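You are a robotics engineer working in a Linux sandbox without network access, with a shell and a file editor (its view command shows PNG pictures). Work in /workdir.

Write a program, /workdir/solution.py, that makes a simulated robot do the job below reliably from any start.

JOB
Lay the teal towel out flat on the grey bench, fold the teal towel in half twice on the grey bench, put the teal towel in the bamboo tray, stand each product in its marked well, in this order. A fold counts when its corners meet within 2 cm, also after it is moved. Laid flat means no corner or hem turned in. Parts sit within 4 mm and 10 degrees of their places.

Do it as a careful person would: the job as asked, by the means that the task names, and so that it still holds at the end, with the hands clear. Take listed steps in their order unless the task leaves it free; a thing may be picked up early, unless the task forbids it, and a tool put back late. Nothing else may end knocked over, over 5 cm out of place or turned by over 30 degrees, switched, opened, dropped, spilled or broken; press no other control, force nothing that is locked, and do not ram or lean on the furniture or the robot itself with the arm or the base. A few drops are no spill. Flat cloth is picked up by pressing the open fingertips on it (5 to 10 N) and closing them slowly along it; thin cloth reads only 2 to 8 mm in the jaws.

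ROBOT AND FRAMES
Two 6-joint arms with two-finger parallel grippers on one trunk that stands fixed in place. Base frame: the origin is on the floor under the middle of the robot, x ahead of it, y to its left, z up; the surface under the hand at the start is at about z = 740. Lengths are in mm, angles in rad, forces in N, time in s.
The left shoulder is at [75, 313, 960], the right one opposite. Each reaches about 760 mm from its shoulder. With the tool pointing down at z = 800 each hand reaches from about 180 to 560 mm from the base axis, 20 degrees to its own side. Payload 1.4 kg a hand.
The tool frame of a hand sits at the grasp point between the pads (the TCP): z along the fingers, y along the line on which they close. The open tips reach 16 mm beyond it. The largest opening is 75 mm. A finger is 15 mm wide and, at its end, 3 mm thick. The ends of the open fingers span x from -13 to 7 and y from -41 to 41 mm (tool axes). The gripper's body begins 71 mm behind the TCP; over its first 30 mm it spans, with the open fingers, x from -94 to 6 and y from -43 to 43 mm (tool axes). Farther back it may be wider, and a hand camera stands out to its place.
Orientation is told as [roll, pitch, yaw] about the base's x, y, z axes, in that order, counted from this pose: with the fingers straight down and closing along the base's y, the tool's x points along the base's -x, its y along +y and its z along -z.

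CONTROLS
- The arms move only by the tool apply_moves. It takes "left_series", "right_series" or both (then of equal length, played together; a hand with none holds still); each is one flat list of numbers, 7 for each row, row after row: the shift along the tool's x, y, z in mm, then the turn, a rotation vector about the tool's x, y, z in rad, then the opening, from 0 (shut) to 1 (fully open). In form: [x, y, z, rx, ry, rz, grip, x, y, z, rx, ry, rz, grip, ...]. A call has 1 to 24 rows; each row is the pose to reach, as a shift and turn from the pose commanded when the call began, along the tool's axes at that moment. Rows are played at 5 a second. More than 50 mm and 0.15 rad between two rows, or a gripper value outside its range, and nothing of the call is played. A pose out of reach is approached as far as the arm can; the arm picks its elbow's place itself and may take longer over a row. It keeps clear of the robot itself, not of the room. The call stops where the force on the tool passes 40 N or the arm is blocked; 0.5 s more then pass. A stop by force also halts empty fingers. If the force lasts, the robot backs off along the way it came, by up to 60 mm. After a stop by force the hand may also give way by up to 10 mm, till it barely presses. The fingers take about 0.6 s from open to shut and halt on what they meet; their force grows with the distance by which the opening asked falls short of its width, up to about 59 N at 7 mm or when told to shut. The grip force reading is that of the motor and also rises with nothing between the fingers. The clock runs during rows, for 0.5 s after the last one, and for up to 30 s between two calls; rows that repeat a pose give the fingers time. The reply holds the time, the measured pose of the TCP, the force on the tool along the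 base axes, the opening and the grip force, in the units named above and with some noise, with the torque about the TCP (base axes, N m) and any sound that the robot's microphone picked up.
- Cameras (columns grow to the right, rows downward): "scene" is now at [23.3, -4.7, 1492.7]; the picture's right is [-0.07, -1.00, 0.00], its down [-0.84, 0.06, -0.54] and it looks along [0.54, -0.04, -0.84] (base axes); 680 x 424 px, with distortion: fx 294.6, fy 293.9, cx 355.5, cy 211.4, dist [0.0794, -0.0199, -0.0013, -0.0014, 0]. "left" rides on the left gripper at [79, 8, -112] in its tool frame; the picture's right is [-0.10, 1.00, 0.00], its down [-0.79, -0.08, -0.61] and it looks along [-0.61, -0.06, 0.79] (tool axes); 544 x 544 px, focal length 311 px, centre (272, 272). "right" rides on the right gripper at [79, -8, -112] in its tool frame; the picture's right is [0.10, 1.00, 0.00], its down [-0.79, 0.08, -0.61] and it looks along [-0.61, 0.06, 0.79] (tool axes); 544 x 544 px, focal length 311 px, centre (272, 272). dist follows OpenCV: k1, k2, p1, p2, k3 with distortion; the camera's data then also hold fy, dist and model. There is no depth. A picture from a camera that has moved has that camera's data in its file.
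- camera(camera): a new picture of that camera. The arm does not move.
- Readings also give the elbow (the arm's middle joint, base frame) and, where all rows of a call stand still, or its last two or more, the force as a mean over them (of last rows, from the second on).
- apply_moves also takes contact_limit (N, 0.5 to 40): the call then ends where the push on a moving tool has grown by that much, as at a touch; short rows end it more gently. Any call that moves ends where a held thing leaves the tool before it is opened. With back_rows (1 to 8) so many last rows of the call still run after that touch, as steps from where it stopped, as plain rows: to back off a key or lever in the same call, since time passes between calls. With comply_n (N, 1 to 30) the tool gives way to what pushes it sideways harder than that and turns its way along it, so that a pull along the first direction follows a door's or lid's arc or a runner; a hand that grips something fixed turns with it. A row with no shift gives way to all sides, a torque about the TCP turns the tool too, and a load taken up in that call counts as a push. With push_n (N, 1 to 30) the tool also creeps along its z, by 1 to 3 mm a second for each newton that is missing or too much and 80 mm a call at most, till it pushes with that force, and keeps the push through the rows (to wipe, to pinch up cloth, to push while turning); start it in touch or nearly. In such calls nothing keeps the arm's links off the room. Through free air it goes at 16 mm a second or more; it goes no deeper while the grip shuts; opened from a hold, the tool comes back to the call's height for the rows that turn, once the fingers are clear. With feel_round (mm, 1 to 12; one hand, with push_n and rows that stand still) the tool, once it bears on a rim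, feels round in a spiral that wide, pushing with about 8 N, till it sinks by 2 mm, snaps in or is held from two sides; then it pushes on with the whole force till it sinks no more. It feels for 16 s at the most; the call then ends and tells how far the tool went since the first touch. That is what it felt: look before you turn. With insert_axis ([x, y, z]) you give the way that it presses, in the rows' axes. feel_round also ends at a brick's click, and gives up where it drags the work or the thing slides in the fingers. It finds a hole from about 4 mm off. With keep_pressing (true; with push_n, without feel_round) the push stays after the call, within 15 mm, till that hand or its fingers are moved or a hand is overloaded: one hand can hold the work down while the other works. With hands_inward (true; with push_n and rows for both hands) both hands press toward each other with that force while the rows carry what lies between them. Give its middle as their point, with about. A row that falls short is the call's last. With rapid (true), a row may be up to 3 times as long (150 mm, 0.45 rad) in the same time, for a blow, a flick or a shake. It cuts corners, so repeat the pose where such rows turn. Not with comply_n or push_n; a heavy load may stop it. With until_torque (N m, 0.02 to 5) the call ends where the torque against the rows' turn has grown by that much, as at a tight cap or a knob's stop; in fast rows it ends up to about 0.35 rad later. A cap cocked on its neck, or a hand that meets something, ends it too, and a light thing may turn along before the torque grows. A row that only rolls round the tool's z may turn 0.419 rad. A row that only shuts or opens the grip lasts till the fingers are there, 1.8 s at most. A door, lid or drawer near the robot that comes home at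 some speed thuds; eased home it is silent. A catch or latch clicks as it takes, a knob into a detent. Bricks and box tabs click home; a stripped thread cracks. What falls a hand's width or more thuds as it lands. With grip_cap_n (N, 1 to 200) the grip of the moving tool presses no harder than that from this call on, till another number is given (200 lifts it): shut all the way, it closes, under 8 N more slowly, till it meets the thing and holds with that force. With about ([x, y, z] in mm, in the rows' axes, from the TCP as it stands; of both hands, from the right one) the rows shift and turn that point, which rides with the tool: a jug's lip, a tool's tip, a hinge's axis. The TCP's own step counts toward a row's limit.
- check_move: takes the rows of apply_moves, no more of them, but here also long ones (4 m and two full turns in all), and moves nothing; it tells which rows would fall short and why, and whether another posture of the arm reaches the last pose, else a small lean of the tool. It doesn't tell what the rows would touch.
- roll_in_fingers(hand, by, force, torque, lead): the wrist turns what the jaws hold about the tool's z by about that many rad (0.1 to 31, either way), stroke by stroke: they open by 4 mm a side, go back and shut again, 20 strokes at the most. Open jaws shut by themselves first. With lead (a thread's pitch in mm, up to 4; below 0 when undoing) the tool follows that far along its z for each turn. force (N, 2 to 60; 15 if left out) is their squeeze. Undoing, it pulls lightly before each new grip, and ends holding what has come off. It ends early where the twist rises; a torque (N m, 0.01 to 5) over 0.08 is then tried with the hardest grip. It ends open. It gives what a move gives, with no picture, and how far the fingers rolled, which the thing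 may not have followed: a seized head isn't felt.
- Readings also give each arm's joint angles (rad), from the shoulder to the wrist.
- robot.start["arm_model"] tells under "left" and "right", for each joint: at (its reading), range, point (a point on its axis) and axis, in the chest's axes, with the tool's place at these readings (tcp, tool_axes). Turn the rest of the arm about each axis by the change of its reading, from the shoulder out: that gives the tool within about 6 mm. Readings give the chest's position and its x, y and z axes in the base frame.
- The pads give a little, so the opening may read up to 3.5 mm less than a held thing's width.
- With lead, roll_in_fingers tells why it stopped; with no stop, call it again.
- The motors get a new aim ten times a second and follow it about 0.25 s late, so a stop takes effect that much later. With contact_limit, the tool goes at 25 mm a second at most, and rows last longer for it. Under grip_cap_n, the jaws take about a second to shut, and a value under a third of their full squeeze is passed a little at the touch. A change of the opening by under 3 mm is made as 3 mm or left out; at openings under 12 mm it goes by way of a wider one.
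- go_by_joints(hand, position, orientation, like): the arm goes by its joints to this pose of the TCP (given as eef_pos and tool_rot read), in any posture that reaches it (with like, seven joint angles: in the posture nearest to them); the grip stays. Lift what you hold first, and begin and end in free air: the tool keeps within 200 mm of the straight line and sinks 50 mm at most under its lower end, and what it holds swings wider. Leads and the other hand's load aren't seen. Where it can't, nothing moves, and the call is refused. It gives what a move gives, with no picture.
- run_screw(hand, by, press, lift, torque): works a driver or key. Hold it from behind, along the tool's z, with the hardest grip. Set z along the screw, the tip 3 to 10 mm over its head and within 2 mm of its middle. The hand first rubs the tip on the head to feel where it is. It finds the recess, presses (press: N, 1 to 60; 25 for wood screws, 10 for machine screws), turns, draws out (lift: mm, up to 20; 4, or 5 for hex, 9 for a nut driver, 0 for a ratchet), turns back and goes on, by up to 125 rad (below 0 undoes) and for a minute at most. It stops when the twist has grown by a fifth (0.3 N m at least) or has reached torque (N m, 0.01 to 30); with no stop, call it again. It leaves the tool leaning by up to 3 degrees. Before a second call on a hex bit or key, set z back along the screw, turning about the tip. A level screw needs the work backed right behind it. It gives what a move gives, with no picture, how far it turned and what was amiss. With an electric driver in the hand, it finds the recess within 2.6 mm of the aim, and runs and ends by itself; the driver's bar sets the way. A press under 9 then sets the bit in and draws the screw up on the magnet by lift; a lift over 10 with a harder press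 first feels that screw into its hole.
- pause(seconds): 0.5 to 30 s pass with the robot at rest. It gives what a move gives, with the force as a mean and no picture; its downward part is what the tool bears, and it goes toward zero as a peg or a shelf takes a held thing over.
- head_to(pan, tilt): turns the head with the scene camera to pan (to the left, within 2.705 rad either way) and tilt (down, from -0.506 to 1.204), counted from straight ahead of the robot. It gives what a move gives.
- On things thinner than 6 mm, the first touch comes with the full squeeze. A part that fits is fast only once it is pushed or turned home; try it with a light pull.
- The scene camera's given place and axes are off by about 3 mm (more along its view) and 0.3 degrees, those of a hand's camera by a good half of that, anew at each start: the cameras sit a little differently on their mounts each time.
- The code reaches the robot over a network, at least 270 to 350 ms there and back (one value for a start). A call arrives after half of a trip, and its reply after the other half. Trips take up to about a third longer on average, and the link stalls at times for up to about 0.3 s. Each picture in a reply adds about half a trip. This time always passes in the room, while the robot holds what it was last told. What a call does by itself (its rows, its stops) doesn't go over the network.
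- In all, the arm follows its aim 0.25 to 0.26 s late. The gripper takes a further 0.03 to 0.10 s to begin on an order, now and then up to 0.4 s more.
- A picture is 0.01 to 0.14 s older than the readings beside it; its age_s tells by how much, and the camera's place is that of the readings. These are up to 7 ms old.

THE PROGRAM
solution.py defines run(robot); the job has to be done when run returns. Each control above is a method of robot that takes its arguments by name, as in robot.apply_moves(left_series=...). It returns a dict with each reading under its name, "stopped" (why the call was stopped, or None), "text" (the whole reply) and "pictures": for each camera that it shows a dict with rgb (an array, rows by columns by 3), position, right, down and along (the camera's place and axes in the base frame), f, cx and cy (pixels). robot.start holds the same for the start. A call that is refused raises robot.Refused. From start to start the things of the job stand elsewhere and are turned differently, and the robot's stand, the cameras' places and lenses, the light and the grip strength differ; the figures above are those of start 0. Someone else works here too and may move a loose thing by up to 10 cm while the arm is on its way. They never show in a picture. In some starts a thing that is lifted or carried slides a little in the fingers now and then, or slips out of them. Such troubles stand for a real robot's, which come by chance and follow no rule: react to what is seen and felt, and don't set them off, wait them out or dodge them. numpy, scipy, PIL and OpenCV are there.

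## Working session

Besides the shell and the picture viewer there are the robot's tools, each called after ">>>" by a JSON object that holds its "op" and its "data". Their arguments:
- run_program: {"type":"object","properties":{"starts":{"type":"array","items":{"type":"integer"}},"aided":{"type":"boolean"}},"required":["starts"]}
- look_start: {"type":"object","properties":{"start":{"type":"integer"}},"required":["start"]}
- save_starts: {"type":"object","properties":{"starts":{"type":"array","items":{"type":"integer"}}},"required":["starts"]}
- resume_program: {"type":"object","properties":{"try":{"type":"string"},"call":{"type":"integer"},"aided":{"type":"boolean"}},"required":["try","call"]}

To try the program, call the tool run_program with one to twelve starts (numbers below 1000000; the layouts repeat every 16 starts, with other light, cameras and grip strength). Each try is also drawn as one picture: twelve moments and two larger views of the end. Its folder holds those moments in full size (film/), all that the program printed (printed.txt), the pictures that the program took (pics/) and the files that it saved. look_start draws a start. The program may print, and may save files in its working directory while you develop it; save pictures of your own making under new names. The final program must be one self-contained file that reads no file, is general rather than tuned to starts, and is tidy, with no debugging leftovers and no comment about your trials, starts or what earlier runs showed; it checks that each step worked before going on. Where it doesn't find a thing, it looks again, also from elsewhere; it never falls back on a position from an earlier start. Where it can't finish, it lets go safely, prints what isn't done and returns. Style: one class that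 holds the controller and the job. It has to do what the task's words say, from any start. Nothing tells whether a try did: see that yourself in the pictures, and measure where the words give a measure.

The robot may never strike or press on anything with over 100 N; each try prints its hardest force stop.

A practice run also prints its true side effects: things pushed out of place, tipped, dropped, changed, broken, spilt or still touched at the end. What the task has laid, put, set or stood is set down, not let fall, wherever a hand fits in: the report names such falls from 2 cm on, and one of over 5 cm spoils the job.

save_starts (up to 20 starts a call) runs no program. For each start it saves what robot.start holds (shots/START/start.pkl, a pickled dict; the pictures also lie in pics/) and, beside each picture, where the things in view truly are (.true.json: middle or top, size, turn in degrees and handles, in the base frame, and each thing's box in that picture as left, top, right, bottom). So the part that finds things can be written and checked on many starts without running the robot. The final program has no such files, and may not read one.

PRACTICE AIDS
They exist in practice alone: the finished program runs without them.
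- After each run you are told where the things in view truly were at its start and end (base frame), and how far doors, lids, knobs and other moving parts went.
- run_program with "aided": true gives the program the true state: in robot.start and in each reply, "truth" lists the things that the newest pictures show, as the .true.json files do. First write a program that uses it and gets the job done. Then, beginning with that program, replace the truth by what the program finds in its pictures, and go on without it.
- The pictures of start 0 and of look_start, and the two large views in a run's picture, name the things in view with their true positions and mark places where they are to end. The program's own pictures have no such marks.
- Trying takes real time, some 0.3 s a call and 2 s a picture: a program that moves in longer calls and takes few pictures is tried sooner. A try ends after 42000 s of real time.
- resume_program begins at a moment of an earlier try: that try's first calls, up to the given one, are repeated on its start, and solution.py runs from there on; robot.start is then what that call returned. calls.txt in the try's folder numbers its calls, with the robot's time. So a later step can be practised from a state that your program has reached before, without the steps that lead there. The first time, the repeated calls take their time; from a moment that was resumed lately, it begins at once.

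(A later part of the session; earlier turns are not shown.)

```bash
cd /workdir && cat src/d_wares.py src/f_wares.py
```

```text
    # -------------------------------------------------------------- seeing the products
    # A product's pose is six numbers: its middle, and its axis from foot to cap.

    def likeness(self, view, name, blur):
        """A map of the view's edges (by their doubled angle) and of how much it has the colour of a product's cap."""
        if blur not in view:
            smooth = cv2.GaussianBlur(np.log(view["rgb"] + 0.1).astype("f4"), (0, 0), 0.8)
            smooth += smooth - smooth.mean(2, keepdims=True)  # steps in colour count double
            gx, gy = (cv2.Sobel(smooth, -1, i, 1 - i) / 8 for i in (1, 0))
            tensor = np.dstack([(gx * gx - gy * gy).sum(2), (2 * gx * gy).sum(2)])
            tensor /= (np.linalg.norm(tensor, axis=2, keepdims=True) + 0.02 ** 2) ** 0.8
            view[blur] = cv2.GaussianBlur(tensor * cv2.erode(view["clear"], None)[..., None], (0, 0), blur)
        off = np.linalg.norm(chroma(view["rgb"]) - chroma(SHAPES[name][3]), axis=2)
        colour = view["clear"] * (view["rgb"].max(2) > 0.3) / (1 + (off / 0.2) ** 4)
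        return np.dstack([view[blur], cv2.GaussianBlur(colour, (0, 0), blur)]).astype("f4")

    def product_scores(self, view, likeness, name, poses):
        """How well a view bears out each of these poses of a product."""
        points, directions, faces, inside = product_model(name)
        middles, axes = poses[:, :3], unit(poses[:, 3:])
        towards = unit(view["eye"] - middles)
        across = unit(np.cross(towards, axes))
        frames = np.stack([across, np.cross(axes, across), axes], 1)
        pixels, ahead, within = (project(view, middles[:, None] + own @ frames)
                                 for own in (points, points + 0.5 * directions, inside))
        dx, dy = np.moveaxis(ahead - pixels, -1, 0)
        length = np.hypot(dx, dy) + 1e-6
        edges = sample(likeness, pixels)
        strength = (edges[..., 0] * (dy * dy - dx * dx) - edges[..., 1] * 2 * dx * dy) / length ** 2
        weights = length * (faces * (towards * axes).sum(1, keepdims=True) >= 0)
        return (strength * weights).sum(1) / weights.sum(1) * (0.1 + sample(likeness, within)[..., 2].mean(1))

    def surface(self, points):
        """The height of the caddy or the bench under these points."""
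        own = relative(self.things["caddy"], points)
        return np.where((abs(own[:, :2]) < (100, 65)).all(1), CADDY_TOP, BENCH)

    def product_prior(self, name, poses):
        """How likely these poses of a product are in themselves: it is mostly upright, and never sunk in wood."""
        rise = unit(poses[:, 3:])[:, 2]
        in_well = (rise > 0.995) & (np.linalg.norm(poses[:, :3] - self.seat(name)[:3], axis=1) < 6)
        return np.where(in_well, 1.5 + (name in self.stood),
                        (underside(name, poses) > self.surface(poses[:, :3]) - 8) * (1 + 0.3 * (rise > 0.85)))

    def fit_product(self, views, name, poses, spreads):
        """From these first guesses, the product's pose that fits the views best, and its score in each view. The
        spreads are the sizes of the changes to try, round by round."""
        chance = np.random.default_rng(0)
        for spread in spreads:
            maps = [self.likeness(view, name, max(0.5, spread * (0.3 if view["camera"] == "scene" else 0.9)))
                    for view in views]
            for _ in range(3):
                scores = np.array([self.product_scores(view, likeness, name, poses)
                                   for view, likeness in zip(views, maps)])
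                order = np.argsort(-scores.sum(0) * self.product_prior(name, poses))
                best, score = poses[order[0]], scores[:, order[0]]
                cells = np.round(poses[order[:3000], :3] / (2 * spread))
                poses = poses[order[np.sort(np.unique(cells, axis=0, return_index=True)[1])[:int(6 + 10 * spread)]]]
                changes = chance.normal(0, spread, (len(poses) * 60, 6)) * np.repeat([1, 0.04], 3)
                changes[::3, 3:] = 0
                poses = np.r_[poses, np.tile(poses, (60, 1)) + changes * chance.uniform(0.2, 1, (len(changes), 1))]
        return np.r_[best[:3], unit(best[3:])], score

    def find_product(self, views, name):
        """Search the bench for a product that stands or lies; gives its pose and its score in each view."""
        radius, height = SHAPES[name][:2]
        spots = ground(240, 800, -200, 600, 0, 5).reshape(-1, 3)
        spots[:, 2] = self.surface(spots)
        guesses = np.array([np.c_[spots + middle * UP, np.tile(axis, (len(spots), 1))] for middle, axis in
                            [(6 + height / 2, UP)] + [(3 + radius, heading(angle)) for angle in range(0, 360, 20)]])
        caps = guesses[..., :3] + (height / 2 - 4) * guesses[..., 3:]
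        cues = np.array([sample(self.likeness(view, name, 4), project(view, caps)) for view in views])
        cue = (cues[..., 2] * np.linalg.norm(cues[..., :2], axis=-1) ** 0.5).sum(0)
        guesses = guesses.reshape(-1, 6)[np.argsort(-cue.ravel())[:20000]]
        known = [self.seat(name), self.products.get(name, guesses[0])]
        return self.fit_product(views, name, np.r_[known, guesses], (4, 2.5, 1.2))

    def refine_product(self, view, name, guess, freedom):
        """Fit a product's outline to a view; the rows of freedom are the likely changes of the guessed pose.
        Gives the pose and how well its sides, its foot and its cap match."""
        amounts = np.zeros(len(freedom))
        for span in (6, 4, 3, 2, 2):
            pose = guess + amounts @ freedom
            points, normals, parts = product_outline(name, pose, view["eye"])
            spots = project(view, points)
            push = np.stack([project(view, points + 0.01 * d) - spots for d in np.eye(3)], 1) / 0.01
            across = unit((normals[..., None] * push).sum(1))
            pixels, strength, visible = self.trace(view, spots, across, span)
            colours = sample(view["rgb"], np.array([pixels - 3 * across, pixels + 3 * across]))
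            inside, outside = np.linalg.norm(chroma(colours) - chroma(SHAPES[name][3]), axis=2)
            strength *= (parts != 1) | (inside < outside + 0.12)  # the foot has the cap's colour
            error, push = ((spots - pixels) * across).sum(1), (push * across[:, None]).sum(2)
            jacobian = np.c_[push, push * ((points - pose[:3]) @ pose[3:])[:, None]] @ freedom.T
            weight = (strength > 0) * (1 + (error / (0.5 * span)) ** 2) ** -2 / (0.6 * span) ** 2
            amounts -= np.linalg.solve(np.eye(len(freedom)) + jacobian.T @ (jacobian * weight[:, None]),
                                       amounts + jacobian.T @ (weight * error))
        pose = guess + amounts @ freedom
        matches = np.bincount(parts, np.tanh(4 * strength) / (1 + error ** 2), 3)
        shares = (matches + 1) / (np.bincount(parts, visible, 3) + 3)
        return np.r_[pose[:3], unit(pose[3:])], (shares + 0.05).prod() ** (1 / 3) - 0.05

    def see_product(self, view, name, guess, freedom, reach, cost):
        """The best outline fit from first guesses within reach of this one: across it, along it and in depth.
        Each mm that a fit lies off the guess costs it so much of its score."""
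        ray = unit(guess[:3] - view["eye"])
        across = unit(np.cross(guess[3:], ray))
        axes = np.c_[[across, np.cross(ray, across), ray], np.zeros((3, 3))]
        fits = [self.refine_product(view, name, guess + shift @ axes, freedom)
                for shift in product(*(range(-size, size + 1, 4) for size in reach))]
        return max(((pose, score - cost * np.linalg.norm(pose - guess)) for pose, score in fits), key=lambda f: f[1])

    def hide_products(self, view, before=None):
        """Leave out the parts of a view that the products cover: all of them, or those that stand before one."""
        rim = np.array([heading(angle) for angle in range(0, 360, 30)])
        distances = {name: np.linalg.norm((pose[:3] - view["eye"])[:2]) for name, pose in self.products.items()}
        for name, pose in self.products.items():
            radius, height = SHAPES[name][:2]
            points = np.r_[(radius + 2) * rim - height / 2 * UP, (radius + 2) * rim + (height / 2 + 2) * UP]
            points = pose[:3] + points @ swing(UP, pose[3:]).T
            ahead = ((points - view["eye"]) @ view["axes"][:, 2]).min() > 10
            if ahead and distances[name] < distances.get(before, np.inf):
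                cv2.fillConvexPoly(view["clear"], cv2.convexHull(project(view, points).astype("i4")), 0)

    def see_caddy(self, view):
        """Fit the caddy to a close view, in which the products hide a part of it. Tells whether it was found."""
        start, clear = self.things["caddy"], view["clear"].copy()
        self.hide_products(view)
        for shift in sorted(product(range(-12, 13, 6), repeat=2), key=np.linalg.norm):
            self.things["caddy"], view["slack"] = start + [*shift, 0], np.zeros(6)
            self.aim_camera(view)
            if self.fit([view], ["caddy"], (8, 8, 5, 3, 2), slack=3)[0] > 0.6:
                break
            self.things["caddy"] = start
        view["clear"] = clear
        return self.things["caddy"] is not start

    # -------------------------------------------------------------- planning for the products

    def seat(self, name):
        """The pose of a product that stands in its well."""
        return np.r_[placed(self.things["caddy"], (*WELLS[name][:2], WELL_FLOOR + SHAPES[name][1] / 2)), UP]

    def seated(self, name):
        off = self.products[name] - self.seat(name)
        return np.hypot(*off[:2]) < 7 and off[2] < 8 and np.linalg.norm(off[3:]) < 0.15

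    def grasp(self, name, pose, spin, tilt):
        """The hand's pose on a product, tilted against the product's axis and spun about it."""
        radius, height = SHAPES[name][:2]
        towards = bearing(pose[3:] if pose[5] < 0.7 else pose[:3] - arm_base("left"))
        R = swing(UP, pose[3:]) @ facing(towards + spin, tilt)
        p = pose[:3] + (max(32, height - 30) - height / 2) * pose[3:]
        lowest = p[2] + (hand_balls(2 * radius + 18)[:12, :3] @ R[2]).min()
        return p + max(0, max(BENCH, underside(name, pose)) + 4 - lowest) * UP, R

    def clearances(self, name, pose, tilts, others):
        """For each tilt and spin of the hand on a product: how clear it is of each of the other (name, pose) and,
        last, of the furniture and the arm's own limits. Beyond 15 mm the plainer grasp is the better one."""
        table = np.full((len(tilts), len(SPINS), len(others) + 1), -99.0)
        balls = hand_balls(2 * SHAPES[name][0] + 18)
        for (i, tilt), (k, spin) in product(enumerate(tilts), enumerate(SPINS)):
            p, R = self.grasp(name, pose, spin, tilt)
            if arm_joints("left", p, R)[3] < -8 or abs(R[2, 1]) > np.hypot(*pose[3:5]) * pose[5] + 0.05:
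                continue
            points = balls[:, :3] @ R.T + p
            outside = abs(relative(self.things["caddy"], points - BENCH * UP)) - (100, 65, CADDY_TOP - BENCH)
            distances = []
            for other, other_pose in others:
                along = (points - other_pose[:3]) @ other_pose[3:]
                across = np.linalg.norm(points - other_pose[:3] - along[:, None] * other_pose[3:], axis=1)
                distances.append(np.hypot((abs(along) - SHAPES[other][1] / 2).clip(0),
                                          (across - SHAPES[other][0]).clip(0)) + 99 * (other == name))
            distances.append(np.minimum(np.linalg.norm(outside.clip(0), axis=1), points[:, 2] - BENCH - 8)
                             + 15 * (np.arange(len(balls)) < 24))  # the fingers' ends have to get close
            clear = (np.array(distances) - balls[:, 3]).min(1)
            table[i, k] = np.minimum(clear, min(15, 1.5 * self.room("left", p, R))) - (1 - R[0, 0] ** 2) - abs(tilt) / 30
        return table

    def plan(self, names):
        """The next of these products to take, in the order that keeps the hand clearest to the end: that clearance,
        the product, and the grasp's spin and tilt."""
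        others = [(name, pose) for name in SHAPES for pose in (self.products[name], self.seat(name))]
        tables = {name: [self.clearances(name, pose, TILTS, others) for pose in (self.products[name], self.seat(name))]
                  for name in names}

        @cache
        def best(waiting):
            there = [*((name in names and name not in waiting) == bool(i % 2) for i, (name, _) in enumerate(others)), True]
            options = []
            for name in waiting:
                pick, place = (table[..., there].min(2) for table in tables[name])
                clear = np.minimum(pick.max(1), place.max(1))
                rest = best(waiting - {name})[0] if len(waiting) > 1 else 0
                options.append((np.exp(-clear.max() / 4) + rest, clear.max(), name,
                                SPINS[pick[clear.argmax()].argmax()], TILTS[clear.argmax()]))
            return min(options)

        return best(frozenset(names))[1:]
```

```bash
cd /workdir && cat src/g_place.py; cat dev/build.py dev/x22.py dev/hooks.py dev/dbg.py; cat tmp/ed.py
```

```text
    def destination(self, name, tilt, direct):
        """The pose in which a product held at this tilt is put down, the hand's orientation there, and whether that
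        is directly in its well. If not, it is a free spot from which the product can be taken anew."""
        def clear(pose, tilts):
            return self.clearances(name, pose, tilts, list(self.products.items())).min(2)

        radius, height = SHAPES[name][:2]
        pose = self.seat(name)
        direct = direct and clear(pose, [tilt]).max() > TIGHT - 3
        if not direct:
            spot = max(((x, self.lane + y) for x in (380, 450) for y in (70, 10)), key=lambda spot: min(
                120, *(np.linalg.norm(other[:2] - spot) for other in self.products.values())))
            onward = clear(pose, TILTS).max(1)
            poses = [np.r_[spot, BENCH + radius, heading(angle)] for angle in range(0, 360, 30)]
            pose = max([np.r_[spot, BENCH + height / 2, UP]] + poses, key=lambda pose: min(
                clear(pose, [tilt]).max(), np.minimum(clear(pose, TILTS).max(1), onward).max()))
        return pose, self.grasp(name, pose, SPINS[clear(pose, [tilt]).argmax()], tilt)[1], direct

    # -------------------------------------------------------------- handling the products

    def view_from(self, target, index):
        """The left hand camera's picture of a target from one of three sides."""
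        far = np.linalg.norm((target - arm_base("left"))[:2]) > 480
        self.travel({"left": self.viewpoint("left", target, *(FAR_VIEWS if far else NEAR_VIEWS)[index])}, opening=OPEN)
        return self.look("left")

    def search(self, views, name):
        """Find a product, adding views of it till enough of them agree, or of other parts of the bench."""
        places = [(420, 420), (420, 130), (620, 420), (400, -80), (620, 0), (300, 300)]
        aimed = 0
        while True:
            pose, scores = self.find_product(views, name)
            agreeing = (scores[1:] > 0.12).sum()
            if agreeing >= 2 - (name in self.stood) + (pose[5] < 0.99) or aimed == 5 or not places:
                return pose, scores
            likely = agreeing or aimed < 1 + 2 * (name in self.stood)
            views.append(self.view_from(pose[:3] if likely else at_height(places.pop(0), CADDY_TOP), aimed % 3))
            aimed += bool(likely)

    def survey_products(self):
        """Find the caddy and the products, each product in two pictures of the left hand's camera if possible."""
        views = [self.survey(["caddy"])]
        loose = [self.products[name] if self.products else self.find_product(views, name)[0]
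                 for name in SHAPES if name not in self.stood]
        if loose:
            views += [self.view_from(np.median(loose, 0)[:3], i) for i in range(3)]
        for i in range(3):
            views.append(self.view_from(at_height(self.things["caddy"], CADDY_TOP), i))
            if self.products:
                self.see_caddy(views[-1])
        if not self.products:
            self.robot.p('RECAL', self.fit(views, FURNITURE, (14, 8, 5, 3, 2, 2), ["left"]).round(2).tolist())
        for name in SHAPES:
            pose, scores = self.search(views, name)
            self.products[name] = righted(pose)
            self.stood.discard(name)
            if self.seated(name) and scores[1:].max() > 0.12:
                self.stood.add(name)
            self.robot.found(name, pose, scores)

    def lower(self, point, goal, tolerance):
        """Bring a point that rides with the left hand down to a goal. Friction holds the joints back alike whenever
        they arrive from above, so each correction is a new descent. Tells whether nothing was in the way."""
        for _ in range(5):
            p, R = self.pose("left")
            error = goal - p - R @ point
            if np.linalg.norm(error * [1, 1, 0.25]) < tolerance:
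                break
            if np.linalg.norm(self.aim("left")[0] - p) > 18 or not self.move(
                    {"left": [self.aim("left", error + 18 * UP), self.aim("left", error)]}, step=10):
                return False
        return True

    def sight(self, name, reach):
        """Correct the pose of the product that is about to be taken. Tells whether it is there and leans as thought."""
        view, guess = self.look("left"), self.products[name]
        self.hide_products(view, name)
        freedom = np.diag([5, 5, 1.5 + 3.5 * guess[5], 0.1, 0.1, 0.02])
        pose, score = self.see_product(view, name, guess, freedom[:3 if guess[5] == 1 else 6], (reach, reach, 4), 0.011)
        if score < 0.45 and reach > 4:  # it may lean more than it seemed to
            near = guess + np.random.default_rng(0).normal(size=(3000, 6)) @ freedom * 1.2
            other = self.refine_product(view, name, self.fit_product([view], name, near, (2.5, 1.2))[0], freedom)
            if other[1] > max(0.5, score + 0.15):
                pose, score = other
        self.robot.p('SIGHT', name, pose - guess, round(score, 2))
        if score > 0.27:
            self.products[name] = righted(pose)
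        return score > 0.27 and np.linalg.norm(pose[3:] - guess[3:]) < 0.15

    def grips(self, name):
        """Whether the fingers are shut on the product's body."""
        return self.holds("left") and abs(self.gap("left") + 1.2 - 2 * SHAPES[name][0]) < 3

    def pick(self, name, spin, tilt):
        """Take a product and lift it. Gives its pose in the tool's frame, or None if the hand stays empty."""
        radius, height = SHAPES[name][:2]
        p, R = self.grasp(name, self.products[name], spin, tilt)
        above = self.products[name][2] + max(radius, height / 2 * self.products[name][5]) - p[2] + 25
        if not self.travel({"left": (p + above * UP, R)}, opening=2 * radius + 18):
            return None
        if not self.sight(name, 12) or self.seated(name):
            return None
        p, R = self.grasp(name, self.products[name], spin, tilt)
        self.move({"left": [(p + (above - 4) * UP, R)]}, rest=0)
        for check in (True, False):
            if not self.lower(np.zeros(3), p, 1.8) or check and not self.sight(name, 4):
                return None
            p = self.grasp(name, self.products[name], spin, tilt)[0]
        self.play({"left": [(*self.aim("left"), 0)] * 4}, grip_cap_n=GRIP)
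        held = in_tool(self.pose("left"), self.products[name]) * [1, 0, 1, 1, 0, 1]
        self.taken_at = self.aim("left")
        if self.grips(name):
            self.shift(["left"], 60 * UP, step=12)
        if self.grips(name):
            return held
        self.set_down(self.taken_at)
        return None

    def set_down(self, pose):
        """Lower the left hand towards a pose till what it holds comes to rest, and let go."""
        if self.holds("left"):
            p, R = pose
            if np.linalg.norm((self.aim("left")[0] - p)[:2]) > 8:
                self.travel({"left": (p + 65 * UP, R)}, step=30)
            while p[2] - 10 < self.aim("left")[0][2] > self.pose("left")[0][2] - 9:
                if not self.shift(["left"], -6 * UP, step=3):
                    break
        self.set_opening(["left"], min(OPEN, self.gap("left") + 19))

    def see_held(self, view, name, held):
        """How a product lies in the fingers now, in the tool's frame; it may have slid or swung in them."""
        p, R = view["tool"]
        self.products[name] = in_base((p, R), held)
        self.hide_products(view, name)
        fits = [(self.products[name], 0.33)]
        for angle in (0, 0.12, -0.12, 0.25, -0.25):
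            guess = in_base((p, turn(angle * R[:, 1]) @ R), held)
            pivot = np.r_[np.cross(R[:, 1], guess[:3] - p), np.cross(R[:, 1], guess[3:])]
            freedom = np.r_[np.c_[R.T * [[4], [1.5], [4]], np.zeros((3, 3))], [pivot * (0.05 if angle else 0.015)],
                            [np.r_[0, 0, 0, R[:, 1] * 0.03]]]
            pose, score = self.see_product(view, name, guess, freedom, (0, 20, 8), 0.005)
            fits.append((pose, score - 0.8 * np.linalg.norm(pose[3:] @ R - held[3:])))
        self.products[name], score = max(fits, key=lambda fit: fit[1])
        self.robot.p('HELD', in_tool((p, R), self.products[name]) - held, round(score, 2))
        return in_tool((p, R), self.products[name])

    def approach(self, name, held, aside):
        """Bring the held product to just above its well, by the camera. Gives its pose in the tool's frame and the
        point that its foot is aimed at, or None for that if something has changed and it has to begin again."""
        for above in (20, 3):
            view = self.look("left")
            before, held = held, self.see_held(view, name, held)
            if not self.see_caddy(view):
                self.survey(["caddy"])
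                return held, None
            if np.linalg.norm(held[3:] - before[3:]) > 0.06:
                return held, None
            if above == 3 and np.linalg.norm(held - before) < 3:
                held = (held + before) / 2
            foot = held[:3] - SHAPES[name][1] / 2 * held[3:]
            (p, R), (seen_p, seen_R) = self.pose("left"), view["tool"]
            well = at_height(self.seat(name), CADDY_TOP)
            self.robot.note(name, seen_p + seen_R @ foot - well, seen_R @ held[3:], held, 0, view["slack"])
            well += p + R @ foot - seen_p - seen_R @ foot + placed((0, 0, bearing(-R[:, 0])), (*aside, 0))
            if not self.lower(foot, well + above * UP, 0.6 if above == 3 else 2.5):
                return held, None
        return held, well

    def place(self, name, held):
        """Stand the held product in its well, or else set it down elsewhere. Tells whether it is in the well."""
        for aside in NUDGES + (None,):
            pose, R, direct = self.destination(name, np.degrees(np.arctan2(-held[3], -held[5])), bool(aside))
            R = swing(R @ held[3:], pose[3:]) @ R
            if not direct:
                self.taken_at = pose[:3] - R @ held[:3], R
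                break
            self.travel({"left": (pose[:3] - R @ held[:3] + 58 * UP, R)}, step=30)
            if not self.grips(name):
                break
            held, well = self.approach(name, held, aside)
            if well is not None:
                self.robot.note(name)
                self.shift(["left"], -20 * UP, step=3)
                depth = well[2] - underside(name, in_base(self.pose("left"), held))
                self.robot.p('DEPTH', depth)
                if depth > 8 and self.grips(name):
                    self.set_opening(["left"], 2 * SHAPES[name][0] + 18)
                    self.products[name] = self.seat(name)
                    self.stood.add(name)
                    return True
        self.set_down(self.taken_at)
        self.products[name] = in_base(self.taken_at, held)
        return False

    def stand(self, waiting):
        """Take one of the waiting products to its well. Gives its name, and whether all is still as it was seen."""
        clear, name, spin, tilt = self.plan(waiting)
        if clear < TIGHT:
            table = self.clearances(name, self.products[name], ANY_TILTS, list(self.products.items())).min(2)
            clear, tilt, spin = table.max(), ANY_TILTS[table.max(1).argmax()], SPINS[table.max(0).argmax()]
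        self.robot.p('PLAN', name, clear, spin, tilt)
        if clear < TIGHT - 10:
            return name, False
        axis = self.products[name][3:]
        held = self.pick(name, spin, tilt)
        known = np.linalg.norm(self.products[name][3:] - axis) > 0.15 if held is None else self.place(name, held)
        self.shift(["left"], 70 * UP, step=15)
        self.robot.done(name, tilt, known)
        return name, known

    def stand_products(self):
        """Stand every product in its well."""
        tries, known = dict.fromkeys(SHAPES, 0), False
        while True:
            if not known or len(self.stood) == len(SHAPES):
                self.survey_products()
            missing = [name for name in SHAPES if name not in self.stood]
            if not missing:
                return
            if min(tries[name] for name in missing) >= 8:
                raise Unfinished("not in its well: " + ", ".join(missing))
            name, known = self.stand([name for name in missing if tries[name] < min(map(tries.get, missing)) + 3])
            tries[name] += 1

"build.py EXPERIMENT [RUNPREFIX MARK] -> solution.py"
import sys,glob,pickle
src=''.join(open(f).read() for f in sorted(glob.glob('/workdir/src/*.py')))
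if len(sys.argv)>1:
    S=[]
    for pre,mark in zip(sys.argv[2::2],sys.argv[3::2]):
        for d in sorted(glob.glob(f'/workdir/runs/{pre}*')):
            try: st=pickle.load(open(d+'/states.pkl','rb')).get(mark)
            except Exception: continue
            if st:
                calls={int(l.split()[0]):l for l in open(d+'/calls.txt') if l[0].isdigit()}; n=st[0]
                while 'camera' in calls.get(n,''): n-=1
                S.append((n,st[1],d.split('/')[-1])); print(d.split('/')[-1],n,end='; ')
    src+=f'\nSTATES={S!r}\n'+open('/workdir/dev/dbg.py').read()+open('/workdir/dev/hooks.py').read()+open(f'/workdir/dev/{sys.argv[1]}.py').read()
compile(src,'s','exec'); open('/workdir/solution.py','w').write(src)
def main(j,s):
    towel_hooks(j,s,720)
    j.calibrate(); s.mark('cal'); print(j.do_towel(),int(j.reading['clock']),end=' '); s.mark('stowed')
    if j.reading['clock']<600:
        j.lane=j.find_lane(j.survey(['tray'])); j.lay_flat(); print('FLAT',int(j.reading['clock']))
ORD={}
def fmt(x): return str(np.round(x).astype(int).tolist()).replace(' ','')
def towel_hooks(j,s,limit):
    def corners(): return np.array(s.truth['teal towel']['own_corners'])
    def tw(layers,q,L,a): s.p('TW',layers,q.round().tolist(),L.round(),round(a,3),corners().tolist()); ORD['q']=q; s.mark('tw%d'%s.n)
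    def gap(i,h,g):
        c=corners(); s.p('PEEK',{11:'f1',17:'f2',22:'tray'}[int(h-BENCH)],'right',s.n,g)
        if h==BENCH+11:
            if i==3:
                r=np.argsort(c[:,1]); R=sorted(r[:2],key=lambda i:c[i,2]); Lf=sorted(r[2:],key=lambda i:c[i,2]); ORD['o']=[R[0],R[1],Lf[1],Lf[0]]
                A,B,C,D=c[ORD['o']]; u=unit(at_height(A+B-C-D,0)); F=np.array([u,np.cross(u,UP)]).T
                print('f1',fmt([(B-A)@F,(C-D)@F*[-1,1]]),end='')
            print(' m%.0f'%g,end='' if i==3 else '|')
        else:
            A,B,C,D=c[ORD.get('o',[0,1,2,3])]; q=ORD['q']; q=np.roll(q,3-np.linalg.norm(q-c.mean(0),axis=1).argmin(),0); yaw=bearing(q[1]+q[2]-q[0]-q[3]); F=np.array([-heading(yaw),heading(yaw+90)]).T
            x=fmt(np.array([B-A,C-A,D-A])@F); d=np.linalg.norm(c[:,None,:2]-c[:,:2],axis=-1).max()
            print('TRAY'+fmt(relative(j.things['tray']*[1,1,0]+[0,0,squared(j.things['tray'][2])],q.mean(0))[:2]) if h==BENCH+22 else '',x,'%.0f m%.0f'%(d,g),end='|')
    def again():
        print('AGAIN',int(j.reading['clock']),end=' '); s.mark('again%d'%s.n)
    def held(c):
        h='left' if j.holds('left') or j.pose('left')[0][2]<880 else 'right'
        s.p('HOLD',h,s.n,round(c[2]),j.gap(h)); ORD['new']=h
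        print('%s%d/%.0f'%(h[0].upper(),c[2],j.gap(h)),end='')
    def hung(c):
        T=corners(); d=np.linalg.norm(T-j.tips('right'),axis=1); k=d.argmin(); s.p('HANG',s.n,d.round(),c)
        if ORD.pop('new',0)=='right': print('n%d'%(d<60).sum(),end='')
        if c is None: print('.',end='')
        else:
            e=np.linalg.norm(T[:,:2]-c[0][:2],axis=1); print('+' if e.min()<18 and (e.argmin()-k)%2 else '-',end='')
    s.__dict__.update(tw=tw,gap=gap,again=again,held=held,hung=hung)
    p=s.p
    def guard(*a):
        p(*a)
        if a[0]=='FLAT':
            print(' %d'%(100*a[1]),end=' ')
            if j.reading['clock']>limit: raise RuntimeError('long')
    s.p=guard

import pickle, time, traceback
np.set_printoptions(suppress=True,linewidth=220,precision=1)
class Spy:
    def __init__(s,robot): s.r=robot; s.start=robot.start; s.Refused=robot.Refused; s.log=[]; s.n=0; s.truth={}; s.job=None; s.out=open('out.txt','w'); s.states={}; s.t0=time.time()
    def p(s,*a): print(*a,file=s.out,flush=True)
    def __getattr__(s,name):
        def f(**k):
            import sys
            fr=sys._getframe(1); where=[]
            while fr and len(where)<7: where.append(fr.f_code.co_name); fr=fr.f_back
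            where=[w for w in where if w not in('play','move','f','run','main','<module>','<dictcomp>','<listcomp>')][:3]
            r=getattr(s.r,name)(**k); s.n+=1; j=s.job
            s.log.append((name,k,r,j and pickle.dumps((j.errors,j.mounts,j.things,j.products)),where,s.n))
            for t in r.get('truth',[]): s.truth[t['name']]=t
            if name=='camera':
                t={t['name']:t for t in r.get('truth',[])}.get('teal towel')
                s.p(s.n,'cam',k['camera'],'/'.join(where),*([np.array(t['own_corners']).astype(int).tolist(),t['top_z'],t['lies_open']] if t and SHOW_TOWEL else []))
            if name=='apply_moves' and j:
                old=j.reading; j.reading=r
                x=[l for l in r['text'].split('\n') if l and not l.startswith(('left_','right_','clock','chest','head','left joints','right joints','stops so far'))]
                for h in HANDS:
                    if h+'_series' in k:
                        p,R=j.pose(h); q,Q=j.aim(h)
                        s.p(s.n,r['clock'],'/'.join(where),h[0],'tips',j.tips(h),'err',p-q,np.degrees(rotvec(R@Q.T)),'F',r[h+'_contact_force'],'gap',r[h+'_finger_gap'])
                if x: s.p('     >>',x)
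                j.reading=old
            return r
        return f
    def mark(s,tag):
        j=s.job; s.states[tag]=(s.n,pickle.dumps({k:v for k,v in j.__dict__.items() if k!='robot'})); s.p('==== MARK',tag,s.n,j.reading.get('clock'),round(time.time()-s.t0))
    def save(s):
        pickle.dump((s.start,s.log),open('log.pkl','wb')); pickle.dump(s.states,open('states.pkl','wb'))
SHOW_TOWEL=True
def run(robot):
    spy=Spy(robot); global STATE; STATE=None
    if STATES and robot.start.get('clock',1)>0:
        def far(st):
            r=pickle.loads(st[1])['reading']
            if 'left_eef_pos' in robot.start: return sum(np.abs(np.array(r[k])-robot.start[k]).sum() for k in('left_eef_pos','right_eef_pos','clock'))
            return np.abs(np.array(next(iter(robot.start['pictures'].values()))['position'])-pickle.loads(st[1]).get('_eye',0)).sum()
        STATE=min(STATES,key=far); spy.p('RESUME',STATE[2],far(STATE),list(robot.start)[:8])
    if STATE:
        j=Job.__new__(Job); j.__dict__.update(pickle.loads(STATE[1])); j.robot=spy; spy.n=STATE[0]
    else: j=Job(spy)
    spy.job=j
    try: main(j,spy)
    except Exception as e: print('EXC',repr(e)[:150]); spy.p(traceback.format_exc())
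    spy.save()
import re
def sub(f,a,b,n=1):
    f='/workdir/src/'+f; s=open(f).read(); assert s.count(a)>=1,(f,a[:60]); assert n==0 or s.count(a)==n,(f,a[:60],s.count(a)); open(f,'w').write(s.replace(a,b))
def between(f,a,b,new):
    f='/workdir/src/'+f; s=open(f).read(); i=s.index(a); k=s.index(b,i) if b else len(s); open(f,'w').write(s[:i]+new+s[k:])
```

```bash
cd /workdir && cat dev/x24.py; cat tmp/f1z.py; cat tmp/fm.py; ls runs | tail -30
```

```text
def order(s):
    c=np.array(s.truth['teal towel']['own_corners']); a=c[:,2].argmin(); d=max(((a+1)%4,(a-1)%4),key=lambda i:c[i,2]); b=(2*a-d)%4; ORD['o']=[a,b,(a+2)%4,d]
LEAN=-12
def main(j,s):
    towel_hooks(j,s,9999)
    q=j.folded(j.survey(['tray']),4); q=np.roll(q,2-(q@heading(45)).argmax(),0); order(s)
    along,across=unit(q[3]-q[0]),unit(q[1]-q[0]); F=np.array([along,across,UP]).T
    def show(tag,cam='scene'):
        j.look(cam); c=np.array(s.truth['teal towel']['own_corners'])[ORD['o']]
        ORD.setdefault('A',c[0]); print(tag,fmt(((c[0]-ORD['A'])@F)[:1]),fmt(((c[1:]-c[0])@F)[:,:2]),end='|')
    rise=j.rise
    def r(hands,by=50):
        if by!=28: return rise(hands,by)
        G=j.tips('right')
        j.carry([{'right':(G+a*along+z*UP,leaning(facing(bearing(across)),bearing(along),l))} for a,z,l in ((3,8,25),(8,22,LEAN))],step=12)
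        show('rise%.1f'%j.gap('right'),'right')
    j.rise=r
    holding=j.take_edge({'right':(q[0],along,across)},4)
    tray=j.things['tray']; yaw=squared(tray[2]); middle=at_height(tray,0)+(holding['right'][0]-TOWEL/4)*heading(yaw)
    way=[(at_height(j.tips('right'),790),leaning(facing(bearing(across)),bearing(along),LEAN))]
    way+=[(middle+back*heading(yaw+90)+z*UP,leaning(facing(yaw),yaw+90,lean)) for back,z,lean in ((110,820,LEAN),(-35,805,LEAN),(-55,775,LEAN),(-56,767,25))]
    for i,spot in enumerate(way):
        j.drape([{'right':spot}],step=12)
        if i==1: F=np.array([heading(yaw+90),heading(yaw),UP]).T
        if i: show('w%d'%i,'right')
    j.set_opening(['right'],55); j.rise(['right'],60); show('up','right'); j.overlook()
import re,glob,numpy as np
def nums(s): return np.array([float(x) for x in re.findall(r'-?\d+\.?\d*',s)])
for d in sorted(glob.glob('/workdir/runs/069*')+glob.glob('/workdir/runs/07[01]*')):
    L=open(d+'/out.txt').read().split('\n'); P=open(d+'/printed.txt').read()
    res=re.findall(r'f1 (\S+)',P); rows={'l':[], 'r':[]}; k=0; pin={}; last={}; st={}
    for l in L:
        m=re.match(r'(\d+) \S+ (\S+) ([lr]) tips \[(.*?)\] err \[(.*?)\].*gap (\S+)',l)
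        if not m: continue
        w,h=m[2],m[3]; t,e=nums(m[4]),nums(m[5])
        if w=='pinch/take_edge/fold': pin[h]=(t,float(m[6])); st[h]=[]
        if w=='carry/drape/fold': last[h]=(t,e); st[h].append(t)
        if w.startswith('fold/fold_twice') and h=='r':
            k+=1
            if k<=2: print(d[-12:],k,'pinz %.0f %.0f'%(pin['l'][0][2],pin['r'][0][2]),'gap',pin['l'][1],pin['r'][1],'span %.0f'%np.linalg.norm(pin['l'][0]-pin['r'][0]),[int(np.linalg.norm(a-b)) for a,b in zip(st['l'],st['r'])],'z %.0f %.0f'%(last['l'][0][2],last['r'][0][2]),'ez %.1f %.1f'%(last['l'][1][2],last['r'][1][2]),res[0] if k==1 and res else (re.findall(r'\|(?:f2)? (\[\[\S+ \d+)',P) or [''])[0])
exec(open('/workdir/dev/grid.py').read().split("if __name__")[0])
for d in sorted(glob.glob('/workdir/runs/07[01]*')):
    j,V=views(d,('scene',),lambda i,w:w[2:3]==['lay_flat'] and w[1]=='overlook')
    for v in V:
        t=v['truth'].get('teal towel')
        if not t or t['lies_open']<.93: continue
        q,L,ar=j.towel_quad(v); C=j.towel_corners(v); T=np.array(t['own_corners'])
        cs=[min(C,key=lambda c:np.linalg.norm(c[0]-p)) for p in q]; k=[np.linalg.norm(T-p,axis=1).argmin() for p in q]
        print(d[-3:],v['n'],'%.3f'%ar,t['lies_open'],L.astype(int),'merit',[int(c[2]) for c in cs],'in',[int((T[i]-c[0])@heading(c[1])) for i,c in zip(k,cs)],'z',(T[k,2]-740).astype(int),t['top_z'])
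069_start140
069_start142
070_start144
070_start145
070_start146
070_start147
070_start148
070_start149
070_start150
070_start151
070_start152
070_start153
070_start154
070_start155
071_start160
071_start161
071_start162
071_start163
071_start164
071_start166
071_start167
071_start168
071_start170
071_start171
071_start172
071_start173
072_start150
073_start153
074_start150
075_start153
```

```bash
cd /workdir && python3 tmp/f1z.py; cat runs/071*/printed.txt | cut -c1-420
```

```text
069_start128 1 pinz 744 746 gap 4.8 4.5 span 279 [275, 274, 278, 274] z 763 756 ez 6.8 -0.1 [[14,-1],[-20,21]]
069_start129 1 pinz 749 745 gap 4.3 4.0 span 264 [271, 274, 273, 274] z 755 753 ez -1.4 -2.5 [[4,3],[-9,2]]
069_start129 2 pinz 755 751 gap 6.9 5.7 span 78 [82, 80, 81, 79] z 767 763 ez 3.5 -0.4 [[4,6],[-3,2],[-20,0]] 24
069_start130 1 pinz 740 746 gap 4.7 3.7 span 267 [264, 262, 265, 260] z 754 757 ez -1.7 1.2 [[9,-3],[-17,11]]
069_start130 2 pinz 748 754 gap 5.9 4.7 span 92 [94, 94, 96, 87] z 764 770 ez 0.3 6.3 [[10,-2],[0,6],[-15,5]] 26
069_start131 1 pinz 746 743 gap 3.4 5.0 span 270 [263, 263, 268, 264] z 756 756 ez 0.1 0.0 [[9,0],[-8,1]]
069_start131 2 pinz 754 748 gap 7.0 4.3 span 91 [95, 94, 92, 88] z 768 769 ez 4.8 5.4 [[7,0],[2,11],[-15,6]] 22
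069_start132 1 pinz 746 740 gap 3.9 3.9 span 274 [267, 267, 273, 273] z 756 755 ez -0.2 -0.7 [[8,2],[-8,8]]
069_start132 2 pinz 753 747 gap 7.6 6.2 span 78 [78, 77, 77, 76] z 769 762 ez 5.5 -0.5 [[8,5],[7,3],[-2,-3]] 12
069_start133 1 pinz 746 741 gap 4.0 5.0 span 261 [262, 264, 263, 263] z 755 756 ez -0.5 0.3 [[8,-7],[18,-12]]
069_start133 2 pinz 751 748 gap 5.8 4.2 span 79 [83, 83, 83, 84] z 766 763 ez 2.7 -0.1 [[8,-5],[-20,-17],[-10,-7]] 30
069_start134 1 pinz 746 744 gap 5.1 4.8 span 271 [270, 272, 272, 272] z 756 756 ez -0.5 -0.5 [[10,-5],[-13,9]]
069_start134 2 pinz 753 753 gap 4.2 6.6 span 77 [82, 83, 82, 73] z 772 768 ez 8.1 4.5 [[9,-2],[9,-8],[-15,-20]] 30
069_start136 1 pinz 742 743 gap 5.1 4.0 span 278 [269, 269, 269, 269] z 754 755 ez -2.0 -0.7 [[8,-2],[-6,1]]
069_start136 2 pinz 750 753 gap 4.2 6.5 span 96 [99, 97, 93, 93] z 768 765 ez 4.6 2.3 [[8,0],[4,-6],[-12,-6]] 20
069_start139 1 pinz 745 744 gap 5.0 4.2 span 275 [273, 273, 276, 274] z 758 756 ez 2.1 0.0 [[3,2],[-9,1]]
069_start139 2 pinz 752 750 gap 4.2 6.4 span 90 [92, 90, 90, 88] z 774 765 ez 10.1 1.6 [[3,5],[7,8],[-6,0]] 15
069_start140 1 pinz 749 742 gap 4.2 3.8 span 269 [260, 261, 270, 265] z 760 755 ez 3.6 -1.0 [[5,6],[-14,4]]
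069_start140 2 pinz 755 748 gap 7.0 12.9 span 71 [75, 74, 73, 68] z 776 769 ez 12.9 5.5 [[6,6],[12,-2],[-5,-4]] 17
069_start142 1 pinz 747 741 gap 3.9 5.1 span 270 [276, 276, 276, 274] z 756 757 ez 0.4 0.6 [[4,1],[-11,4]]
069_start142 2 pinz 752 747 gap 7.0 6.6 span 96 [98, 99, 100, 96] z 770 765 ez 6.6 1.8 [[5,3],[3,7],[-6,3]] 11
070_start144 1 pinz 746 741 gap 5.0 4.8 span 279 [274, 274, 280, 280] z 756 757 ez 0.5 1.3 [[8,6],[-11,8]]
070_start144 2 pinz 753 748 gap 6.7 7.2 span 76 [78, 78, 80, 78] z 768 763 ez 4.8 0.1 [[7,9],[14,2],[-6,0]] 21
070_start145 1 pinz 746 743 gap 4.0 4.0 span 276 [276, 276, 280, 281] z 754 758 ez -2.5 1.9 [[5,-7],[-8,2]]
070_start145 2 pinz 754 747 gap 7.2 4.8 span 86 [97, 96, 97, 93] z 764 767 ez 1.0 3.8 [[5,-1],[-5,6],[-17,9]] 25
070_start146 1 pinz 744 745 gap 4.0 4.0 span 268 [273, 272, 274, 271] z 752 754 ez -3.6 -1.5 [[11,-3],[-10,10]]
070_start146 2 pinz 750 754 gap 6.2 4.6 span 78 [82, 83, 82, 74] z 763 769 ez -0.2 5.9 [[10,-1],[2,5],[-17,0]] 27
070_start147 1 pinz 740 743 gap 3.9 4.7 span 275 [271, 270, 271, 268] z 754 757 ez -1.3 0.7 [[6,-3],[-9,5]]
070_start147 2 pinz 750 749 gap 4.7 6.2 span 92 [93, 94, 89, 86] z 767 765 ez 3.5 1.9 [[6,-3],[9,4],[-31,7]] 40
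070_start148 1 pinz 749 740 gap 5.3 4.9 span 262 [269, 269, 270, 269] z 757 756 ez 0.9 -0.1 [[3,1],[-8,7]]
070_start148 2 pinz 755 747 gap 7.0 5.8 span 77 [80, 79, 79, 75] z 772 767 ez 8.7 3.4 [[4,4],[7,-1],[-6,-5]] 14
070_start150 1 pinz 748 744 gap 3.8 5.1 span 271 [268, 268, 277, 275] z 756 756 ez 0.4 0.0 [[8,-1],[-12,5]]
070_start150 2 pinz 754 752 gap 6.5 4.6 span 85 [91, 91, 91, 83] z 773 768 ez 9.5 4.9 [[8,-2],[10,-4],[-3,-5]] 13
070_start151 1 pinz 749 743 gap 4.4 4.9 span 265 [267, 267, 270, 268] z 756 758 ez 0.3 1.8 [[2,6],[-15,14]]
070_start151 2 pinz 757 750 gap 6.0 8.3 span 60 [61, 63, 65, 59] z 777 766 ez 13.4 3.2 [[3,8],[16,4],[-6,-1]] 22
070_start152 1 pinz 743 740 gap 5.4 3.8 span 271 [273, 274, 269, 264] z 757 757 ez 0.7 0.7 [[6,2],[-9,7]]
070_start152 2 pinz 750 745 gap 4.8 7.7 span 96 [91, 90, 89, 88] z 768 765 ez 4.4 1.6 [[5,4],[11,4],[-5,1]] 16
070_start153 1 pinz 746 740 gap 4.0 4.0 span 266 [269, 270, 273, 268] z 757 755 ez 0.7 -1.0 [[4,-11],[-17,6]]
070_start153 2 pinz 752 748 gap 6.8 6.4 span 87 [94, 94, 94, 85] z 774 768 ez 10.6 4.5 [[8,-4],[-1,-5],[-9,-11]] 18
070_start154 1 pinz 746 740 gap 5.0 5.0 span 274 [263, 264, 270, 268] z 757 758 ez 1.3 1.7 [[9,-1],[6,24]]
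070_start155 1 pinz 744 742 gap 4.1 4.1 span 278 [271, 271, 279, 279] z 756 757 ez 0.6 0.7 [[6,-3],[-17,12]]
070_start155 2 pinz 754 748 gap 3.8 4.9 span 80 [85, 83, 83, 79] z 768 767 ez 4.6 3.9 [[7,0],[-10,6],[-18,-2]] 25
071_start160 1 pinz 745 741 gap 3.9 5.1 span 278 [268, 268, 280, 279] z 757 757 ez 0.9 1.0 [[7,-3],[-13,8]]
071_start160 2 pinz 751 748 gap 7.4 7.0 span 82 [85, 84, 86, 83] z 767 759 ez 8.5 0.5 [[7,1],[4,5],[-4,-2]] 11
071_start162 1 pinz 744 742 gap 4.0 4.8 span 263 [267, 268, 266, 263] z 757 756 ez 1.3 -0.1 [[5,-2],[-8,2]]
071_start163 1 pinz 741 742 gap 4.2 4.7 span 265 [264, 263, 262, 261] z 757 756 ez 1.1 0.3 [[-3,-3],[-12,-3]]
071_start163 2 pinz 754 747 gap 7.4 8.6 span 91 [93, 94, 91, 85] z 767 765 ez 8.7 6.7 [[-3,-2],[12,2],[-6,6]] 19
071_start164 1 pinz 746 742 gap 4.6 5.0 span 269 [273, 273, 270, 267] z 756 757 ez 0.4 1.0 [[8,-2],[-12,5]]
071_start164 2 pinz 752 747 gap 4.3 6.2 span 90 [92, 91, 90, 80] z 769 763 ez 10.8 4.3 [[9,-1],[9,-6],[-6,-8]] 16
071_start166 1 pinz 746 745 gap 5.0 4.8 span 265 [266, 267, 267, 264] z 757 756 ez 1.0 -0.0 [[7,-9],[-19,11]]
071_start166 2 pinz 750 752 gap 6.2 6.5 span 79 [81, 81, 81, 72] z 768 762 ez 9.6 3.6 [[9,-2],[11,-5],[4,-16]] 17
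071_start167 1 pinz 751 744 gap 4.4 5.0 span 269 [272, 272, 278, 275] z 762 755 ez 5.4 -0.7 [[10,-55],[-21,-53]]
071_start170 1 pinz 744 740 gap 3.9 3.9 span 277 [270, 268, 268, 263] z 758 757 ez 2.6 1.1 [[10,-50],[-2,-79]]
071_start171 1 pinz 745 743 gap 4.9 4.1 span 272 [274, 273, 273, 269] z 756 764 ez -0.1 7.7 [[6,0],[-10,8]]
071_start171 2 pinz 752 749 gap 7.0 6.5 span 77 [80, 80, 78, 76] z 767 762 ez 8.7 3.3 [[8,1],[10,-5],[-2,-6]] 12
071_start172 1 pinz 748 740 gap 2.9 4.0 span 266 [271, 269, 270, 265] z 760 756 ez 4.2 -0.2 [[7,10],[-15,2]]
071_start172 2 pinz 754 747 gap 7.2 6.5 span 74 [73, 73, 72, 68] z 772 764 ez 13.0 5.8 [[7,10],[8,-2],[-4,0]] 14
071_start173 1 pinz 741 754 gap 4.0 4.7 span 259 [258, 258, 259, 256] z 754 761 ez -1.7 4.5 [[6,4],[-11,11]]
071_start173 2 pinz 747 756 gap 6.5 6.5 span 69 [70, 69, 67, 65] z 759 767 ez 0.7 8.3 [[5,4],[9,4],[-36,-1]] 46
R19/5n1+L17/4 93  98 f1 [[7,-3],[-13,8]] m17 m4|f2 [[7,1],[4,5],[-4,-2]] 11|15 7.8 [[8,-3],[18,-11],[-2,-3]] 29 [-2,1]|-5 8.6 [[7,-9],[4,-8],[11,-8]] 28 [-7,-4]|tray-25 7.4 [[9,-11],[7,-8],[10,-7]] 38 [12,3]|minf|in-10 8.2 [[9,-3],[13,-11],[36,-31]] 66 [-1,2]|minf|R17/5n1+L17/4 75 R29/5n1........+L22/3 74 R14/75 74 EXC RuntimeError('long')
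R20/4n1+L25/4 93  98 f1 [[5,-2],[-8,2]] m6 m2|R16/5n1+L31/5 85  97 f1 [[-3,-3],[-12,-3]] m10 m6|f2 [[-3,-2],[12,2],[-6,6]] 19|-25 9.4 [[22,-13],[19,-11],[11,-5]] 32 [12,-3]|15 7.6 [[17,-10],[11,-6],[26,-9]] 43 [8,-10]|tray-5 8.1 [[26,-19],[29,-20],[29,-19]] 74 [8,13]|minf|R16/4n1+L27/4 75  98 f1 [[8,-2],[-12,5]] m15 m4|f2 [[9,-1],[9,-6],[-6,-8]] 16|-5 7.4 [[1,-2],[9,-2],[-5,7]] 31 [-3,-3]|-25 7.7 [[23,-16],[24,-15],[
R22/4n1+L19/4 86  96 f1 [[10,-50],[-2,-79]] m40 m32|R21/4n1+L30/4 84  94  94  91  98 f1 [[6,0],[-10,8]] m14 m2|f2 [[8,1],[10,-5],[-2,-6]] 12|15 7.8 [[2,-1],[8,5],[-11,12]] 34 [-5,-9]|-5 8.7 [[3,-4],[1,1],[3,4]] 32 [0,-8]|tray-25 7.7 [[29,-18],[26,-20],[23,-10]] 48 [2,-2]|m41|in-10 7.1 [[5,-18],[10,-16],[18,-20]] 64 [-7,11]|m32|R21/4n1+L21/5 86  95  96 f1 [[7,10],[-15,2]] m19 m4|f2 [[7,10],[8,-2],[-4,0]] 14|15 7.6 [[1
```

```bash
cd /workdir && for d in runs/070*; do echo "${d: -3}: $(cat $d/printed.txt | sed 's/\[[][0-9,-]*\]//g' | cut -c1-420)"; done; cat dev/grid.py
```

```text
144:  33 R19/4n1+L27/3 94  96 f1  m16 m4|  21 m24|  16 m15|TRAY  21 minf|AGAIN 305  25 R23/75 25 R14/4n0...... 21 R26/4n0...-L17/4 38 R24/4n1......... 40 R13/2n1......... 31 EXC RuntimeError('long')
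145:  33 R20/4n1+L16/4 90  96 f1  m8 m11|  25 m29|  28 m34|  28 m36|AGAIN 274  24 R32/4n0-L20/75-L26/75...-L24/3 52 R28/4n1...... 30 R24/75 30 R10/45 30 R0/45 30 R0/7n0... 30 R28/5n1...... 38 R19/4n1...+R17/4n1..... 33 EXC RuntimeError('long')
146:  34 R20/4n1+L21/4 92  97 f1  m15 m2|  27 m31|  26 m26|  24 m28|AGAIN 270  25 R32/4n0...... 40 R30/3n1......... 30 R7/4n0...... 30 R30/75 30 R10/4n1..... 37 EXC RuntimeError('long')
147:  33 R16/5n1+L24/4 89  96 f1  m12 m12|  40 m44|  17 m17|TRAY  23 minf|AGAIN 317  26 R32/2n0.....-L15/7 32 R9/5n0...... 38 R29/5n0....... 37 R23/4n1......... 37 EXC RuntimeError('long')
148:  33 R19/5n1+L20/4 77  71  97 f1  m12 m4|  14 m16|TRAY  23 m25|AGAIN 355  26 R32/4n0........ 35 R23/4n1...+L21/4 69 R28/4n1+L27/4 89  95  96 EXC RuntimeError('long')
149:  33 R20/4n1+L26/3.... 44 R26/2n1..... 44 R18/4 34 R12/5n1..... 43 R28/6n1+R25/5n1-L17/4 55 R17/5n1.......-L27/2 40 R7/5n1-L17/4 51 R29/4n1+L27/3 94  99 EXC RuntimeError('long')
150:  33 R20/4n1+L26/4 89  97 f1  m14 m3|  13 m14|TRAY  22 minf|AGAIN 268  26 R29/4n0......... 34 R25/5n1......... 33 R18/75 33 R10/4n0..-L24/0..-R25/4n0... 40 R30/4n1....+L24/5 78 EXC RuntimeError('long')
151:  33 R19/4n1+L26/4 92  97 f1  m21 m6|  22 m27|  23 m15|TRAY  25 minf|AGAIN 295  27 R28/75 27 R9/11n0....... 28 R22/4n0....... 39 R19/5n1......... 41 R14/3n1..-R19/3n1.....+L14/75 45 EXC RuntimeError('long')
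152:  33 R11/4n1+L25/4 79  86  87  98 f1  m11 m4|  16 m19|  16 m19|TRAY  21 m25|AGAIN 362  25 R30/6n0...... 26 R15/4n1......... 34 R9/7n1.. 46 R24/4n1........ 37 EXC RuntimeError('long')
153:  33 R16/5n1+L19/5 90  97 f1  m20 m17|  18 m18|TRAY  23 minf|AGAIN 287  26 R31/4n0....... 42 R22/4 41 R23/4 47 R30/4n1+R26/3n1.+L25/4 61 R24/5n1......... 37 EXC RuntimeError('long')
154:  33 R21/4n1+L27/5 79  84  96  98  98  89  97  97  96  99 f1  m31AGAIN 382  50 R32/3 19 R14/5n0..... 37 R30/4n1.+R22/4n1...+R18/4n1... 32 EXC RuntimeError('long')
155:  34 R17/5n1+L27/4 89  97 f1  m21 m9|  25 m31|  25 m32|  26 m32|AGAIN 263  26 R32/8n0........ 23 R26/4n1.+L25/5 89  90  90  98  102 f1  m21 m27|AGAIN 606  53 R29/5n0....... 38 R23/4n1.....+L30/75... 33 EXC RuntimeError('long')
"grid.py RUN what[,what] : rectified scene pictures of all starts of a run; what = index into the scene views"
exec(open('/workdir/dev/off.py').read())
def load(d):
    st,log=pickle.load(open(d+'/log.pkl','rb')); f=Fake(st); j=Job(Fake({"head pan, tilt":[0,1],**next(q[2] for q in log if "left_eef_pos" in q[2])})); j.robot=f
    if 'left_eef_pos' in st: j.reading=st
    return j,f,log
def views(d,cams=('scene','left','right'),sel=None):
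    j,f,log=load(d); V=[]
    for n,k,r,state,where,i in log:
        if 'left_eef_pos' in r: j.reading=r
        if n=='camera' and k['camera'] in cams and (sel is None or sel(i,where)):
            j.errors,j.mounts,j.things,j.products=pickle.loads(state); f.nxt=r; v=j.look(k['camera']); v.update(n=i,where=where,truth={t['name']:t for t in r.get('truth',[])},reading=j.reading,state=state); V.append(v)
    return j,V
def level(v,box=(160,620,-290,170),lane=0,k=1.):
    g=ground(box[0],box[1],box[2]+lane,box[3]+lane,744,k); im=(sample(v['rgb'],project(v,g))[...,::-1]*190).clip(0,255).astype('u1'); im=np.rot90(im.transpose(1,0,2),2).copy()
    px=lambda q:(int(im.shape[1]-1-(q[1]-g[0,0,1])/k),int(im.shape[0]-1-(q[0]-g[0,0,0])/k))
    for q in v['truth'].get('teal towel',{}).get('own_corners',[]): cv2.circle(im,px(q),3,(0,0,255),-1)
    return im,px
if __name__=='__main__':
    ims=[]; idx=[int(a) for a in sys.argv[2].split(',')]
    for d in sorted(glob.glob(f'/workdir/runs/{sys.argv[1]}*')):
        j,V=views(d,('scene',))
        for i in idx:
            if -len(V)<=i<len(V):
                v=V[i]; t=v['truth'].get('teal towel'); y=t['centre'][1]+60 if t else 0; im,_=level(v,lane=y)
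                cv2.putText(im,f"{d.split('start')[1]} #{v['n']} {t and t['lies_open']}",(4,22),0,.8,(0,0,0),2); ims.append(im)
    sheet(ims,int(sys.argv[3]) if len(sys.argv)>3 else 4,S=int(sys.argv[4]) if len(sys.argv)>4 else 300)
```

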